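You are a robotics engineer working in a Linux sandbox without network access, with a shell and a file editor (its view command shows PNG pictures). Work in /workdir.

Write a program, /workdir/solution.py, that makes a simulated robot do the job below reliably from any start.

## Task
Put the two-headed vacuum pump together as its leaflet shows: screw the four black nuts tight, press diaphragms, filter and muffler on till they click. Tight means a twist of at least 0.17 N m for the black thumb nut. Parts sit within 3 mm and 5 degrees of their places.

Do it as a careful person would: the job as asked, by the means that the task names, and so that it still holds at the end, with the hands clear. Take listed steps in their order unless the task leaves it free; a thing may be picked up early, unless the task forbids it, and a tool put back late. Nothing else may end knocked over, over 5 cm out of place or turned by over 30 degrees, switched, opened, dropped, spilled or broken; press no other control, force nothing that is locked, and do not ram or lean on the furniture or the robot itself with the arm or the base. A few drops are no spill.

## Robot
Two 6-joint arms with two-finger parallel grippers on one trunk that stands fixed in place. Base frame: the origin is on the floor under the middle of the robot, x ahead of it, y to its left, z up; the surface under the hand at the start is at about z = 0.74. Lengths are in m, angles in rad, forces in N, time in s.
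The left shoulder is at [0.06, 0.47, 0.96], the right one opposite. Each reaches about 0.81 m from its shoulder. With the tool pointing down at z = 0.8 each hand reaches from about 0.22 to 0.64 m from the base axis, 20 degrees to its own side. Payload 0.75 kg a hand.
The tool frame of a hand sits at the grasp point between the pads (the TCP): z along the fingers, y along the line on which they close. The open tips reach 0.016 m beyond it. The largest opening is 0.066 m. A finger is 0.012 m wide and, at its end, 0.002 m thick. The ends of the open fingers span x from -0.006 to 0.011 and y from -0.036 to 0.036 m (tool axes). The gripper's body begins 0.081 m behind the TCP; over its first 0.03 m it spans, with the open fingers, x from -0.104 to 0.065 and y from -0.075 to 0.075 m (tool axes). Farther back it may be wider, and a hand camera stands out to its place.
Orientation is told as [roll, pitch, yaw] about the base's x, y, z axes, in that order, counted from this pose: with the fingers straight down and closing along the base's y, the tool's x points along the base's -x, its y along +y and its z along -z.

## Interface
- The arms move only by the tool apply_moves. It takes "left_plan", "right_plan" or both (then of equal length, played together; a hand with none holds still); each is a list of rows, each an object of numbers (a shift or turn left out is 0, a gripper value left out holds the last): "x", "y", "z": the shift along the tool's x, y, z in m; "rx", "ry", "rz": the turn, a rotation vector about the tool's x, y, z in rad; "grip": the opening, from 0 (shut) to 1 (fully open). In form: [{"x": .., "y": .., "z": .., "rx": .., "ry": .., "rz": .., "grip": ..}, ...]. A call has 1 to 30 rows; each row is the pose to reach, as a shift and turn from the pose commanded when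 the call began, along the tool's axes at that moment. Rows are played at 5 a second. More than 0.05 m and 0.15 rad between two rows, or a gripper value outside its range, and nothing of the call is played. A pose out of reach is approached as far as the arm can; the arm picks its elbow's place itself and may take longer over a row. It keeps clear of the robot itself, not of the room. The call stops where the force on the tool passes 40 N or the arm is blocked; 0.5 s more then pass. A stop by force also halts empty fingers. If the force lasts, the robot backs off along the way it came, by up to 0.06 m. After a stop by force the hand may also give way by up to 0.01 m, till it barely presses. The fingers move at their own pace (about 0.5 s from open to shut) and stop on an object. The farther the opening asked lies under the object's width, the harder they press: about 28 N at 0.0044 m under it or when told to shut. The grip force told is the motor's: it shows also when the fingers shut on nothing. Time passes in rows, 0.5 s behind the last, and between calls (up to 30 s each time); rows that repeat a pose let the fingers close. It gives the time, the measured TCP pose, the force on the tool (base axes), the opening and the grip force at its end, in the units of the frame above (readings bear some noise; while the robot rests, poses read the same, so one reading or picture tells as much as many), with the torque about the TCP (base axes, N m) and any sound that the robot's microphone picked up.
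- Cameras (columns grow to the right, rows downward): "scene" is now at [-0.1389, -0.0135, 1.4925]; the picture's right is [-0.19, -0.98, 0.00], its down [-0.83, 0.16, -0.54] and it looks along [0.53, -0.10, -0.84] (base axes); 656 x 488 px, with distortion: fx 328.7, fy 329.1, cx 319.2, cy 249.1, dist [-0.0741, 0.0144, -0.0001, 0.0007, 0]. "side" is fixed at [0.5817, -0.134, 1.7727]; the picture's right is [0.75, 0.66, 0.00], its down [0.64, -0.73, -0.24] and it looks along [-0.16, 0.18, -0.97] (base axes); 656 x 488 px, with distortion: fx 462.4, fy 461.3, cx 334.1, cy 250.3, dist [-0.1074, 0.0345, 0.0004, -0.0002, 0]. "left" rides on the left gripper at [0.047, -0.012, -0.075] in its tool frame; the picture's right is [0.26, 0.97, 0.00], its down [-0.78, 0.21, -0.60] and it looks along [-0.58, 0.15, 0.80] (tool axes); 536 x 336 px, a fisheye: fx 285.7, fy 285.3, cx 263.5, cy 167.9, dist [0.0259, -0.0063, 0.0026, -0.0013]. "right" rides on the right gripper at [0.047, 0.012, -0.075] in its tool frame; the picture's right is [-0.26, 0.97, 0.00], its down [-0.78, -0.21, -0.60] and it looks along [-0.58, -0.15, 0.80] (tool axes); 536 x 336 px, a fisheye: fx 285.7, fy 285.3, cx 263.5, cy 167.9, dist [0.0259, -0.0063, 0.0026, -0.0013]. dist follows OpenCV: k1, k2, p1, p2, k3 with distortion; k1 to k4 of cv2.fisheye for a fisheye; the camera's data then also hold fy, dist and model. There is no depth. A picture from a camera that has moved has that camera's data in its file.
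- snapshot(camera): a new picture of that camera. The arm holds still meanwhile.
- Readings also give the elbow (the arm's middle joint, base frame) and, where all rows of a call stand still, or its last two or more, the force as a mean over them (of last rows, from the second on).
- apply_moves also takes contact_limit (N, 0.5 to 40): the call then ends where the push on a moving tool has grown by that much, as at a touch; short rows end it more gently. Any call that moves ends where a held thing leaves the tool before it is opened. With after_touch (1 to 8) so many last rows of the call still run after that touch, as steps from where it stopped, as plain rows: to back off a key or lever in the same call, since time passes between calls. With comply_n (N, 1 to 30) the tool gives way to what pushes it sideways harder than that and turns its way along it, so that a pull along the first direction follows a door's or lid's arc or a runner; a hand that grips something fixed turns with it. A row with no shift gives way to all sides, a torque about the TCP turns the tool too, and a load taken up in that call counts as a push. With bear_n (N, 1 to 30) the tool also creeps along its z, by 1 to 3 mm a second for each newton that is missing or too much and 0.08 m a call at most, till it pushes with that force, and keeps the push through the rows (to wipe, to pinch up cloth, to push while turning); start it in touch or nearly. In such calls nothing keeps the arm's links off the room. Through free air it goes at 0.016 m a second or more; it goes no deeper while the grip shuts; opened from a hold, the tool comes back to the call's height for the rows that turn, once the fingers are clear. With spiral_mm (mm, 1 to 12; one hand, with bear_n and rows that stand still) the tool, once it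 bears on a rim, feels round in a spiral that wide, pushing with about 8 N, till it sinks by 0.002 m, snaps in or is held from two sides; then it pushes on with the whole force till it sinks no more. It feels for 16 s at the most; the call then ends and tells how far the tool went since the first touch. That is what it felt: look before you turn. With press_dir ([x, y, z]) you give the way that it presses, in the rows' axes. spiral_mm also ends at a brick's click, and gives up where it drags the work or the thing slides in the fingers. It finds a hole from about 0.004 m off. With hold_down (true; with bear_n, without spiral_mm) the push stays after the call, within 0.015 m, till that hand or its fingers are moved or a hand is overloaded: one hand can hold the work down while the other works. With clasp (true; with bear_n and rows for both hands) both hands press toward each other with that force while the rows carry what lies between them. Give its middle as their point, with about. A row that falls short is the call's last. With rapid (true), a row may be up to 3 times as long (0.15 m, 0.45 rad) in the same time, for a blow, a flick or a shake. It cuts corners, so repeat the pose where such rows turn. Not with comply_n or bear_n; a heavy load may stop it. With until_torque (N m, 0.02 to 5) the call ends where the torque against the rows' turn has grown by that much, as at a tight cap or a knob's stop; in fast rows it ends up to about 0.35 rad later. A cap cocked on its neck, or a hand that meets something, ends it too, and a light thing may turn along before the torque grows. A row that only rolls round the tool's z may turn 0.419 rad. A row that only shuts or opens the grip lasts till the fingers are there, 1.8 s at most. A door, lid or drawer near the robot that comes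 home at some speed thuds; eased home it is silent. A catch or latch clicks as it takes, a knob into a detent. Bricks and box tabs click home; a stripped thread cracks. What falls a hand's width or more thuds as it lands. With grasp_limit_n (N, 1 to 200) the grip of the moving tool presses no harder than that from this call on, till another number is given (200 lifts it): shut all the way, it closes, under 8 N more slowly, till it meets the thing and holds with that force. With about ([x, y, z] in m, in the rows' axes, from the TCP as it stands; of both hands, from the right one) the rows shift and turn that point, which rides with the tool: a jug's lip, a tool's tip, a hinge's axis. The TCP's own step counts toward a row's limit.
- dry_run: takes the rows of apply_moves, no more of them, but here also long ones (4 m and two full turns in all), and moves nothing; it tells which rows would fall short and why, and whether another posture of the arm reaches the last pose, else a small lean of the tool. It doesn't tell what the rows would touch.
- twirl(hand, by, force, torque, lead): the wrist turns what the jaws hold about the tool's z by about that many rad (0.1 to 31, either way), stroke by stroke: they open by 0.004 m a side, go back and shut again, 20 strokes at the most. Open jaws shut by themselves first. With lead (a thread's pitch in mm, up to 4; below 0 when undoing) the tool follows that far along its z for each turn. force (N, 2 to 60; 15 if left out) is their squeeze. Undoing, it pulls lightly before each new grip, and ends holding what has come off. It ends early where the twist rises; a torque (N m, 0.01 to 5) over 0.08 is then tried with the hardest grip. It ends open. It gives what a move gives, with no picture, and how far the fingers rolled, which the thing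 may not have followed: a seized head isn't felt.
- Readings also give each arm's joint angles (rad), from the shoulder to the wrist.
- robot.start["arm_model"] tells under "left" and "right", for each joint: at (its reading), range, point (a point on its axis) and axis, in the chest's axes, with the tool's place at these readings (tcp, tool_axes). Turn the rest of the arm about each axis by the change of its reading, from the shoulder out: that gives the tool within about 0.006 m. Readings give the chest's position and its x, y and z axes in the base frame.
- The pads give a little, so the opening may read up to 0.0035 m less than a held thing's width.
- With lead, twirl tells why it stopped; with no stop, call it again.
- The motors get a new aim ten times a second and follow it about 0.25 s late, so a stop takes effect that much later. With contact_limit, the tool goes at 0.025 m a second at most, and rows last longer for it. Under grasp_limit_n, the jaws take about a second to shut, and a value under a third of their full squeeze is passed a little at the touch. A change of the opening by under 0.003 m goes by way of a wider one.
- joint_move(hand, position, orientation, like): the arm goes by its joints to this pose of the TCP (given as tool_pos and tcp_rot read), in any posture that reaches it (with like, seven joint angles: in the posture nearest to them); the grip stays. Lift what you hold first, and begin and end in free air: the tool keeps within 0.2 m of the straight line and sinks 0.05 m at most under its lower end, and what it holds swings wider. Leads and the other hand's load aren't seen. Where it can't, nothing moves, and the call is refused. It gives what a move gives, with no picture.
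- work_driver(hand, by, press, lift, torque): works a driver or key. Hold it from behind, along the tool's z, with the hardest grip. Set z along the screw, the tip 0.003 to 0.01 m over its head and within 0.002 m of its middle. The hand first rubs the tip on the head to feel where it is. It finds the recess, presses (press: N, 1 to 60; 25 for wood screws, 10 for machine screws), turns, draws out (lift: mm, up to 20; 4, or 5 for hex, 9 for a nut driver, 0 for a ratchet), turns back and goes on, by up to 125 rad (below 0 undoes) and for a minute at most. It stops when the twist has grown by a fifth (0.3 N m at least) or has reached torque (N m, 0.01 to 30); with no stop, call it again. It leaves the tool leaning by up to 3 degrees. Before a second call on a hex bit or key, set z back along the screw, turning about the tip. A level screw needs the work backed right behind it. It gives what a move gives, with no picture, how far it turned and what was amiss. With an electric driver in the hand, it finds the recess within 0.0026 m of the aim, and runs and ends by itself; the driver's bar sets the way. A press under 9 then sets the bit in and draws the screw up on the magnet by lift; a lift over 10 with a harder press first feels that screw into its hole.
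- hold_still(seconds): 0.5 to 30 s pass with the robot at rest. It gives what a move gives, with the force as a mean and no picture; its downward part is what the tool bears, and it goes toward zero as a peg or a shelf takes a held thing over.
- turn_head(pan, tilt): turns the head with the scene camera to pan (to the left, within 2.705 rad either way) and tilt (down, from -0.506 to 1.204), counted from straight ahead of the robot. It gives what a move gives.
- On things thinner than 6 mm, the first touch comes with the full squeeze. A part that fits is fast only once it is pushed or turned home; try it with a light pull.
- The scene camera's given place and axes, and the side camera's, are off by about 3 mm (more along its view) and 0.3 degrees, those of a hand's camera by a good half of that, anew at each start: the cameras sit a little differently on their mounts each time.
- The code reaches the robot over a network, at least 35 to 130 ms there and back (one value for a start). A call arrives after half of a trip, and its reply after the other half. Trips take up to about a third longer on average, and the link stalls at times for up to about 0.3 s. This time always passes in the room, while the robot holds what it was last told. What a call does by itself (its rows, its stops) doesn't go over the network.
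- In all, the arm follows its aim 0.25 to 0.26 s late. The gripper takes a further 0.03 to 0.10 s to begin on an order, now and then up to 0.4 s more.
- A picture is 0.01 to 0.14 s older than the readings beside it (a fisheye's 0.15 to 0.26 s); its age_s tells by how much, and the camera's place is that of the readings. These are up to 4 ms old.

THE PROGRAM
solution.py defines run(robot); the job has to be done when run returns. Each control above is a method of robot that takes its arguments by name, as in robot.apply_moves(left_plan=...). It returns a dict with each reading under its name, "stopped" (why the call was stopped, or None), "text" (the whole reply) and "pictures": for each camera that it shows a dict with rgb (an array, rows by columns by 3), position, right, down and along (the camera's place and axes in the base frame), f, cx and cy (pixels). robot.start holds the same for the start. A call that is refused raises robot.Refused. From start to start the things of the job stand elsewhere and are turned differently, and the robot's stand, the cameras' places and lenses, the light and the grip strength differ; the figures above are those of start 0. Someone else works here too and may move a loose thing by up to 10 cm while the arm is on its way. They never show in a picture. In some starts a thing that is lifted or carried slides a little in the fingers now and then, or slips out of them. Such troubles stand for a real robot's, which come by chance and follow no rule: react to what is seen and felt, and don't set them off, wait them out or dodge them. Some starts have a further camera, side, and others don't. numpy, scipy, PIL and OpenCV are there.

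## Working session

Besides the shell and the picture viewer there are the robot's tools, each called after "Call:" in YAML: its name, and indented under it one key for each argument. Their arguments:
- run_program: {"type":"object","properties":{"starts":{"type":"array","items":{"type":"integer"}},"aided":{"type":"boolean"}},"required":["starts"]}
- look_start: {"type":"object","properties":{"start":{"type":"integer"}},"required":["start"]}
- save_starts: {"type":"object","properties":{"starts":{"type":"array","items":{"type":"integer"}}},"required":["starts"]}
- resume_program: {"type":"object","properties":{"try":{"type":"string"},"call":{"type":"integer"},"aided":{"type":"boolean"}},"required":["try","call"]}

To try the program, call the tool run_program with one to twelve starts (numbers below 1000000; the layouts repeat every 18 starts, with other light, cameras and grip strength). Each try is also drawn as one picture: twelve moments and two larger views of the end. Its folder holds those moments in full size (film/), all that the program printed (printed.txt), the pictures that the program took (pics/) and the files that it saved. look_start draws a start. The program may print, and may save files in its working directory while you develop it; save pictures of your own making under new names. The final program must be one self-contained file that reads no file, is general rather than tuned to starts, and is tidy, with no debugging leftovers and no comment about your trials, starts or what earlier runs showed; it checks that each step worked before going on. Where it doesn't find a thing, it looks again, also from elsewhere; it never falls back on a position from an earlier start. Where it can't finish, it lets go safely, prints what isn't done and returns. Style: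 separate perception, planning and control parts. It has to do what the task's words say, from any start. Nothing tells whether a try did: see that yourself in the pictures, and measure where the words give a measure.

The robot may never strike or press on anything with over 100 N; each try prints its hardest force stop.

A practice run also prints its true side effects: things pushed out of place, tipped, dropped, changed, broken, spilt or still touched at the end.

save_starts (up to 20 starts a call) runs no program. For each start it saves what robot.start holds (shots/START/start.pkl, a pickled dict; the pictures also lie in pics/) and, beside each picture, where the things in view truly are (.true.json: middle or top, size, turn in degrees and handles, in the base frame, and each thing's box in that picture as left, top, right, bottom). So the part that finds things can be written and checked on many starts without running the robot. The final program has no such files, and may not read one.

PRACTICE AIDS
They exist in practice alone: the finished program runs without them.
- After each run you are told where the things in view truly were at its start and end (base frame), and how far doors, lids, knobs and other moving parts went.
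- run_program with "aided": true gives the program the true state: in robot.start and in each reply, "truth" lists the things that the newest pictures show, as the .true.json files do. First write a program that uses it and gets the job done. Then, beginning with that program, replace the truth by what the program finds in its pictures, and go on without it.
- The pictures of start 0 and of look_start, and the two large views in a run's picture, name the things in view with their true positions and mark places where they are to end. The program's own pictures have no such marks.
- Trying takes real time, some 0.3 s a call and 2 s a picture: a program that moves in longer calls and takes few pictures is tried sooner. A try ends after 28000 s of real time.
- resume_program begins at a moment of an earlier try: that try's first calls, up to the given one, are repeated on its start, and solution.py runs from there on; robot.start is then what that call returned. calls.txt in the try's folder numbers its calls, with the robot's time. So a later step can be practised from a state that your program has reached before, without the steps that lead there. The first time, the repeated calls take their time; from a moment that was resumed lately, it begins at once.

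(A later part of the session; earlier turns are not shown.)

```bash
cd /workdir; sed 's/ jump \[[^]]*\]//; s/ off \[[^]]*\]//; s/ sd \[.*//' runs/010_start12/printed.txt | cut -c1-200 | sed -n '4,125p'
```

```text
pump diaphragm 6.714421506217379 28.0
 look v003 c8 t22.5 r diap117:0.96
 look v004 c9 t24.2 r diap118:0.97
 look v005 c11 t26.6 r diap104:0.89
 look v006 c13 t29.4 r diap85:0.67 | held [ 8.2 -1.9 22.1] at [ 130.  -164.5   29.6    0.2   -0.5    8.1]
width 0.0148
 look v007 c16 t35.0 r head57:1.00 plat172:0.98 diap80:0.80 filt79:0.86 driv395:0.80 | held [ 8.2 -1.9 22. ] at [ -1.1 -70.7  78.2   0.2   0.2 -14.5]
 look v008 c17 t36.8 r head49:1.00 plat181:0.98 diap77:0.83 filt80:0.85 driv404:0.79 | held [ 8.4 -1.9 22. ] at [ -0.3 -70.1  70.8   0.    0.7 -14.8]
 look v009 c18 t38.9 r head44:1.00 plat192:0.97 diap54:0.76 filt82:0.87 driv412:0.80 | held [ 8.3 -1.9 21.5] at [ -0.3 -69.9  63.4   0.1   0.3 -15. ]
entered True
   ! call 19 t=40.2 None ['heard: snap']
 look v010 c19 t40.2 r head43:1.00 plat191:1.00 diap52:0.79 filt82:0.85 driv393:0.78 | held [ 9.2 -1.7 20.5] at [ -1.8 -70.   61.8  -0.2   1.5 -14.9]
 look v011 c22 t45.0 r head108:0.99 plat158:0.96 diap19:0.95 diap84:0.57 filt76:0.89 driv446:0.89
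   TRUTH [('hragm', [0.64, 0.161, 0.747], [0.74, 0.754], -94.0, 0), ('hragm', [0.54, -0.095, 0.808], [0.801, 0.816], -106.0, 0)]
[ -0.16 -69.48  61.75]
valve plate 2.4759823585559815 16.0
 look v012 c25 t49.8 r head254:0.88 plat230:1.00 driv142:0.68
 look v013 c26 t51.5 r head243:0.83 plat299:0.97 driv125:0.69
 look v014 c29 t55.0 r head198:0.76 plat330:0.95 driv85:0.48
 look v015 c31 t58.3 r head239:0.82 plat296:0.97 driv112:0.64 | held [ 3.6 -2.  18.1] at [ -21.9 -180.    29.1   -0.3    0.6    4.1]
width 0.0548
 look v016 c34 t63.4 r head165:0.96 plat296:0.86 diap40:0.93 filt72:0.89 driv244:0.83 | held [ 3.5 -2.  18.2] at [ -1.9 -70.8 111.2  -0.2   0.2  -0.2]
 look v017 c35 t65.2 r head147:0.97 plat296:0.89 diap28:0.89 filt74:0.85 driv218:0.78 | held [ 3.5 -2.  18.2] at [ -0.3 -69.8 102.7  -0.    0.1  -0.1]
 look v018 c36 t67.2 r head141:0.97 plat296:0.90 filt75:0.87 driv194:0.81 | held [ 3.5 -2.  18.2] at [ -0.5 -71.   92.6   0.    0.2  -0. ]
entered True
 look v019 c37 t69.4 r head89:1.00 plat279:0.94 filt49:0.88 driv170:0.82 | held [ 3.5 -2.  18.2] at [ -0.5 -71.2  65.9  -0.1   0.   -0. ]
 look v020 c40 t74.3 r head162:0.95 plat225:1.00 diap26:0.96 filt68:0.84 driv268:0.84
   TRUTH [('plate', [0.542, 0.153, 0.745], [0.74, 0.75], -100.0, 0), ('plate', [0.539, -0.096, 0.811], [0.806, 0.816], -90.0, 0)]
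[ -0.3  -70.92  65.78]
blue pump head 2.0971695554987013 16.0
 look v021 c43 t80.0 r head237:0.94 filt110:0.88 driv61:0.85
 look v022 c44 t81.8 r head305:0.90 filt121:0.97
 look v023 c46 t84.3 r head326:0.87 filt124:0.93
 look v024 c48 t87.7 r head310:0.87 filt67:1.00 driv28:0.93 | held [ 4.1 -2.  19.1] at [ -32.9 -260.9   28.9   -0.2   -0.1   -8.1]
width 0.055
 look v025 c51 t93.2 r head309:0.89 diap38:0.92 filt72:0.88 driv241:0.88 | held [ 4.1 -2.  19.1] at [ -1.3 -69.8 109.2  -0.5   0.3   0.1]
 look v026 c52 t95.0 r head309:0.88 diap34:0.88 filt73:0.85 driv217:0.87 | held [ 4.  -2.  19.1] at [  0.3 -70.6 106.6  -0.1   0.1  -0.2]
 look v027 c55 t98.8 r head310:0.89 filt74:0.85 driv196:0.85 | held [ 4.  -2.  19.1] at [  0.2 -70.9  92.4  -0.2  -0.   -0.4]
entered True
 look v028 c56 t100.5 r head292:0.86 filt59:0.86 driv169:0.76 | held [ 4.  -2.  19.1] at [ -0.5 -71.3  76.   -0.    0.2  -0.1]
 look v029 c59 t105.6 r plat16:1.00 head230:0.92 diap40:0.95 filt72:0.90 driv283:0.84
   TRUTH [(' head', [0.539, -0.096, 0.828], [0.816, 0.841], -90.0, 0)]
[ -0.21 -70.93  75.93]
 look v030 c61 t110.9 r head81:0.84 plat25:0.56 pipe78:0.82 nut56:0.96 nut75:0.96 nut38:0.92 driv342:0.71
 look v031 c62 t112.6 r head42:0.79 plat29:0.62 pipe82:0.82 nut42:0.83 nut90:0.86 nut51:0.75 driv298:0.63
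 look v032 c64 t115.0 r head17:1.00 plat29:0.83 pipe94:0.79 nut102:0.75 nut32:0.84 driv325:0.70
 look v033 c66 t117.9 r head29:0.90 pipe36:0.81 nut58:0.95 nut78:0.71 nut23:0.87 driv196:0.68 | held [ 8.  -1.9 20.1] at [-141.2 -103.    33.    -0.    -0.    45.8]
width 0.0224
 look v034 c69 t124.0 r head195:0.84 pipe38:0.89 diap25:0.92 nut40:0.93 nut78:0.67 driv164:0.79 | held [ 7.9 -2.1 20.5] at [ 41.5 -69.  115.1  -0.4  -0.4  75.6]
 look v035 c70 t125.9 r head217:0.78 pipe37:0.92 diap28:0.96 nut41:0.93 nut77:0.71 driv88:0.83 | held [ 7.7 -2.2 20.8] at [ 40.5 -70.1 102.7  -0.1  -0.4  75.7]
 look v036 c70 t125.9 r head217:0.78 pipe37:0.95 diap27:0.96 nut41:0.93 nut78:0.74 driv87:0.84 | held [ 7.7 -2.2 20.8] at [ 40.5 -70.  102.6  -0.2  -0.5  75.7]
[([0.58, -0.095, 0.851], [0.843, 0.858], -30.0, 0), ([0.54, -0.025, 0.79], [0.74, 0.84], -90.0, 0)]
    r n4 dq [-1. 17. -2.  4. -4. -7.] miss [-0.4 -3.8  7.4  0.9 -2.5 -2.6] [-0.5 -0.5 -0. ] F [-29.5  -15.7    1.1    0.06  -0.43  -0.16] 0.0224
 look v037 c71 t128.5 r head233:0.75 plat25:1.00 pipe18:0.94 diap29:0.97 nut41:0.93 nut78:0.73 driv72:0.75 | held [ 7.7 -2.1 20.8] at [ 40.4 -69.7  93.1   0.3  -0.5  75.9]
[([0.58, -0.095, 0.841], [0.834, 0.849], -29.0, 0), ([0.54, -0.025, 0.79], [0.74, 0.84], -90.0, 0)]
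CHECKPOINT 71
    r n14 dq [ 195.   -4.   18. -697.  -18. 1802.] miss [-0.8  6.4 -3.   5.2  2.5 -2.3] [-0.7 -0.1 -3.5] F [-22.4  -19.1    3.5    0.36  -0.05   0.15] 0.0224
 look v038 c72 t133.8 r head127:0.91 nut77:0.53 filt78:0.90 driv43:0.81 | held [ 7.8 -2.  19.7] at [ 40.  -70.   94.2  -0.2  -1.8  -4.3]
STROKE 0 [([0.58, -0.095, 0.841], [0.834, 0.849], -110.0, 0), ([0.54, -0.025, 0.79], [0.74, 0.84], -90.0, 0)]
    r n14 dq [ -198.    14.   -27.   698.    23. -1800.] miss [-0.5  0.2 -3.6  4.5  1.4 -1.8] [0.3 0.7 1.4] F [-26.1  -13.5   -0.6    0.06  -0.35  -0.11] 0.0326
 look v039 c74 t141.1 r head223:0.75 plat30:0.97 diap48:0.92 nut41:0.93 nut102:0.78 muff21:1.00 driv80:0.72
   back [([0.58, -0.095, 0.841], [0.834, 0.849], -110.0, 0), ([0.54, -0.025, 0.79], [0.74, 0.84], -90.0, 0)] [ 40.07 -70.27  93.52]
    r n14 dq [ 195.  -11.   33. -690.  -35. 1798.] miss [ 0.4  6.6 -1.3 -4.3 -1.1 12.8] [ 0.2 -0.5 -3.5] F [-26.7  -23.     5.4    0.19  -0.2    0.15] 0.0227
 look v040 c76 t147.3 r head132:0.83 nut76:0.55 filt80:0.93 driv53:0.81 | held [ 6.4 -2.  18.2] at [ 39.4 -70.1  94.3  -0.2  -1.6  -3.9]
STROKE 1 [([0.58, -0.095, 0.841], [0.833, 0.848], 167.0, 0), ([0.54, -0.025, 0.79], [0.74, 0.84], -90.0, 0)]
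    r n14 dq [ -197.    15.   -32.   689.    26. -1788.] miss [  0.5   3.  -12.7  -1.    7.8   0.2] [0.7 0.8 2.2] F [-26.4  -14.7   -0.4    0.04  -0.33  -0.1 ] 0.0315
 look v041 c78 t154.5 r head224:0.77 plat31:1.00 diap42:0.98 nut41:0.93 nut97:0.77 muff23:0.96 driv66:0.65
   back [([0.58, -0.095, 0.841], [0.833, 0.848], 167.0, 0), ([0.54, -0.025, 0.79], [0.74, 0.84], -90.0, 0)] [ 40.02 -70.27  93.26]
    r n14 dq [ 198.  -12.   34. -700.  -32. 1810.] miss [-2.1  2.3  7.5  3.2 -8.6 -1.9] [-0.  -0.7 -3.8] F [-24.6  -22.     3.3    0.3   -0.25   0.12] 0.0228
 look v042 c80 t160.8 r head138:0.82 nut74:0.65 filt78:0.87 driv48:0.79 | held [ 5.7 -1.9 18.4] at [ 39.6 -70.1  93.9  -0.1  -1.1  -4.4]
STROKE 2 [([0.58, -0.095, 0.841], [0.833, 0.848], 85.0, 0), ([0.54, -0.025, 0.79], [0.74, 0.84], -90.0, 0)]
    r n14 dq [ -201.    14.   -34.   700.    25. -1811.] miss [ -0.6 -10.   12.3   4.   -6.7  -4. ] [-0.3 -0.1  2.6] F [-26.6  -14.5   -0.1    0.17  -0.28  -0.15] 0.0318
 look v043 c82 t167.8 r head215:0.76 plat31:1.00 diap42:0.95 nut41:0.95 nut101:0.72 muff23:0.91 driv69:0.65
   back [([0.58, -0.095, 0.841], [0.833, 0.848], 85.0, 0), ([0.54, -0.025, 0.79], [0.74, 0.84], -90.0, 0)] [ 40.06 -70.27  93.05]
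    r n14 dq [ 195.  -17.   45. -689.  -41. 1798.] miss [-0.9  8.7 -5.6  3.1  4.3  0.6] [-0.3 -0.5 -4. ] F [-22.4  -19.9    3.4    0.24  -0.18   0.16] 0.0227
 look v044 c84 t174.1 r head140:0.79 nut77:0.68 filt80:0.93 driv49:0.80 | held [ 5.8 -2.  17.5] at [ 39.6 -70.2  93.8   0.1  -1.1  -4.2]
STROKE 3 [([0.581, -0.095, 0.84], [0.833, 0.848], 4.0, 0), ([0.54, -0.025, 0.79], [0.74, 0.84], -90.0, 0)]
    r n14 dq [ -198.    19.   -45.   695.    40. -1805.] miss [-1.1 -8.3 10.2  5.2 -4.3 -2.4] [-0.4 -0.1  2.2] F [-28.2  -14.8    0.     0.02  -0.34  -0.1 ] 0.0315
 look v045 c86 t181.3 r head204:0.77 plat32:0.47 diap42:0.95 nut41:0.93 nut101:0.79 muff23:0.91 driv60:0.63
   back [([0.581, -0.095, 0.841], [0.833, 0.848], 4.0, 0), ([0.54, -0.025, 0.79], [0.74, 0.84], -90.0, 0)] [ 40.06 -70.28  92.88]
    r n14 dq [ 194.  -20.   51. -690.  -50. 1796.] miss [ -0.3  12.8 -13.5   0.8   8.5   5.1] [ 0.2 -0.2 -3.8] F [-20.1  -17.3    4.7    0.12  -0.04   0.18] 0.0225
 look v046 c88 t187.6 r head138:0.82 nut76:0.67 filt80:0.93 driv54:0.78 | held [ 6.1 -2.  17.9] at [ 39.7 -70.2  93.6  -0.   -1.7  -3.9]
STROKE 4 [([0.581, -0.095, 0.84], [0.833, 0.848], -77.0, 0), ([0.541, -0.025, 0.79], [0.74, 0.84], -90.0, 0)]
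    r n14 dq [ -198.    21.   -47.   695.    42. -1794.] miss [-1.3 -9.2 13.2  6.1 -6.2 -9.1] [-0.5 -0.2  1.9] F [-27.1  -14.4   -0.6    0.05  -0.36  -0.12] 0.0323
 look v047 c90 t194.6 r head204:0.76 plat32:0.50 pipe16:0.81 diap44:0.93 nut41:0.93 nut101:0.76 muff23:0.91 driv62:0.66
   back [([0.581, -0.095, 0.84], [0.833, 0.848], -77.0, 0), ([0.541, -0.025, 0.79], [0.74, 0.84], -90.0, 0)] [ 40.13 -70.33  92.63]
    r n14 dq [ 193.  -11.   33. -685.  -36. 1791.] miss [-0.7  7.4 -2.6  2.2 -2.6  1.2] [ 0.2  0.1 -3.8] F [-10.3   -7.9    6.7    0.01   0.1    0.05] 0.0229
 look v048 c92 t200.9 r head133:0.83 nut76:0.59 filt80:0.89 driv46:0.80 | held [ 6.6 -2.  17.9] at [ 39.8 -70.2  93.4  -0.1  -1.8  -4.3]
STROKE 5 [([0.581, -0.095, 0.84], [0.833, 0.848], -161.0, 0), ([0.541, -0.025, 0.79], [0.74, 0.84], -90.0, 0)]
    r n14 dq [ -197.    10.   -25.   692.    24. -1797.] miss [-0.4  1.9 -6.7  5.8  4.9 -3.9] [-0.1  1.   1.3] F [-27.1  -14.6   -0.1    0.07  -0.35  -0.18] 0.0316
 look v049 c94 t207.9 r head197:0.75 plat34:0.50 pipe26:0.88 diap41:0.98 nut41:0.93 nut100:0.76 muff23:0.91 driv55:0.69
   back [([0.581, -0.095, 0.84], [0.833, 0.848], -161.0, 0), ([0.541, -0.025, 0.79], [0.74, 0.84], -90.0, 0)] [ 40.13 -70.29  92.37]
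    r n14 dq [ 197.   -9.   30. -691.  -31. 1801.] miss [ 0.1  8.2 -4.   0.1  0.8  8.9] [-0.2 -0.1 -3.9] F [-23.   -20.4    3.5    0.31  -0.1    0.15] 0.0229
 look v050 c96 t214.1 r head142:0.80 nut75:0.64 filt78:0.88 driv52:0.81 | held [ 5.5 -1.9 19.3] at [ 40.1 -70.2  93.2  -0.1  -2.   -3.9]
STROKE 6 [([0.581, -0.095, 0.84], [0.832, 0.847], 117.0, 0), ([0.541, -0.025, 0.79], [0.74, 0.84], -90.0, 0)]
    r n14 dq [ -199.    20.   -42.   695.    32. -1797.] miss [ 0.5  1.1 -5.5  1.9  1.5 -0.7] [0.4 1.  1.3] F [-27.1  -14.7   -0.9    0.03  -0.36  -0.13] 0.0319
 look v051 c98 t221.1 r head196:0.78 plat35:0.51 pipe26:0.96 diap44:0.95 nut41:0.95 nut94:0.71 muff23:0.91 driv70:0.66
   back [([0.581, -0.095, 0.84], [0.832, 0.847], 117.0, 0), ([0.541, -0.025, 0.79], [0.74, 0.84], -90.0, 0)] [ 40.28 -70.37  92.33]
    r n14 dq [ 198.  -13.   37. -691.  -37. 1802.] miss [-0.7  7.8 -3.3  1.8  0.5 -4. ] [-0.1 -0.3 -3.9] F [-23.2  -21.3    3.1    0.34  -0.25   0.13] 0.0226
 look v052 c100 t227.2 r head146:0.80 nut76:0.61 filt78:0.88 driv48:0.81 | held [ 5.1 -1.9 19.6] at [ 40.3 -70.   93.1   0.2  -2.4  -4.5]
STROKE 7 [([0.582, -0.095, 0.84], [0.832, 0.847], 38.0, 0), ([0.541, -0.025, 0.79], [0.74, 0.84], -89.0, 0)]
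    r n14 dq [ -199.    24.   -49.   694.    38. -1808.] miss [  1.2   2.9 -11.6   3.    9.1  -1.6] [-0.3  1.5  2. ] F [-23.7  -12.4    0.3    0.08  -0.34  -0.15] 0.0322
 look v053 c102 t234.2 r head194:0.78 plat37:0.51 pipe27:0.89 diap42:0.95 nut41:0.93 nut99:0.74 muff23:0.96 driv62:0.77
   back [([0.582, -0.095, 0.84], [0.832, 0.847], 38.0, 0), ([0.541, -0.025, 0.79], [0.74, 0.84], -89.0, 0)] [ 40.42 -70.39  92.22]
    r n14 dq [ 198.  -14.   40. -688.  -41. 1801.] miss [ 0.1  5.7  1.5  0.  -4.1  5.7] [-0.3  0.  -3.9] F [-25.9  -22.4    4.     0.14  -0.11   0.14] 0.0223
 look v054 c104 t240.4 r head146:0.79 nut72:0.61 filt78:0.86 driv55:0.76 | held [ 4.7 -2.  19.2] at [ 40.5 -70.2  92.7  -0.2  -2.4  -4.1]
STROKE 8 [([0.582, -0.095, 0.839], [0.832, 0.847], -45.0, 0), ([0.541, -0.025, 0.79], [0.74, 0.84], -89.0, 0)]
    r n14 dq [ -199.    19.   -39.   691.    30. -1786.] miss [-1.2 -7.7  8.4  5.6 -2.2 -6.1] [-0.5 -0.1  2.4] F [-27.   -14.5   -0.9    0.05  -0.38  -0.13] 0.0326
 look v055 c106 t247.4 r head192:0.78 plat35:0.51 pipe24:0.88 diap46:0.93 nut41:0.93 nut95:0.71 muff23:0.91 driv70:0.79
   back [([0.582, -0.095, 0.839], [0.832, 0.847], -45.0, 0), ([0.541, -0.025, 0.79], [0.74, 0.84], -89.0, 0)] [ 40.43 -70.42  91.98]
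    r n14 dq [ 193.  -13.   37. -683.  -38. 1791.] miss [ -0.2   1.8   9.   -0.8 -10.9   5. ] [-0.2 -0.1 -3.7] F [-24.8  -20.9    1.7    0.38  -0.21   0.14] 0.0227
 look v056 c108 t253.7 r head137:0.85 nut76:0.64 filt80:0.86 driv47:0.91 | held [ 6.1 -2.  18. ] at [ 40.4 -70.2  92.5  -0.2  -1.7  -4.2]
STROKE 9 [([0.582, -0.095, 0.839], [0.832, 0.847], -127.0, 0), ([0.541, -0.025, 0.79], [0.74, 0.84], -89.0, 0)]
    r n14 dq [ -196.     5.   -14.   686.    16. -1792.] miss [ 0.3 -2.2 -3.1  5.7  3.6 -5.1] [-0.4  1.3  2.7] F [-27.2  -15.     0.2    0.04  -0.34  -0.11] 0.0315
 look v057 c110 t260.7 r head191:0.78 plat39:0.49 pipe22:1.00 diap41:0.98 nut41:0.98 nut97:0.70 muff23:0.91 driv52:0.85
   back [([0.582, -0.095, 0.839], [0.832, 0.847], -127.0, 0), ([0.541, -0.025, 0.79], [0.74, 0.84], -89.0, 0)] [ 40.43 -70.4   91.75]
    r n14 dq [ 197.  -19.   50. -682.  -48. 1796.] miss [ -0.4  14.1 -16.9   5.4  12.7   1.2] [-0.3  0.1 -4. ] F [-20.9  -17.9    2.2    0.15  -0.13   0.11] 0.0226
 look v058 c112 t266.9 r head150:0.80 nut74:0.66 filt80:0.89 driv55:0.82 | held [ 4.5 -2.1 18.6] at [ 40.7 -70.3  91.9   0.3  -0.3  -3.9]
STROKE 10 [([0.582, -0.095, 0.839], [0.831, 0.846], 153.0, 0), ([0.541, -0.025, 0.79], [0.74, 0.84], -89.0, 0)]
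    r n14 dq [ -198.    26.   -57.   691.    48. -1792.] miss [-0.8 -3.2  0.   7.5  0.  -4.2] [0.  0.9 2.5] F [-27.5  -14.7   -1.2    0.04  -0.35  -0.15] 0.0316
 look v059 c114 t273.9 r head188:0.73 plat39:0.49 pipe22:0.95 diap43:0.88 nut41:0.98 nut93:0.73 muff23:0.91 driv61:0.75
   back [([0.582, -0.095, 0.839], [0.831, 0.846], 153.0, 0), ([0.541, -0.025, 0.79], [0.74, 0.84], -89.0, 0)] [ 40.46 -70.39  91.51]
```

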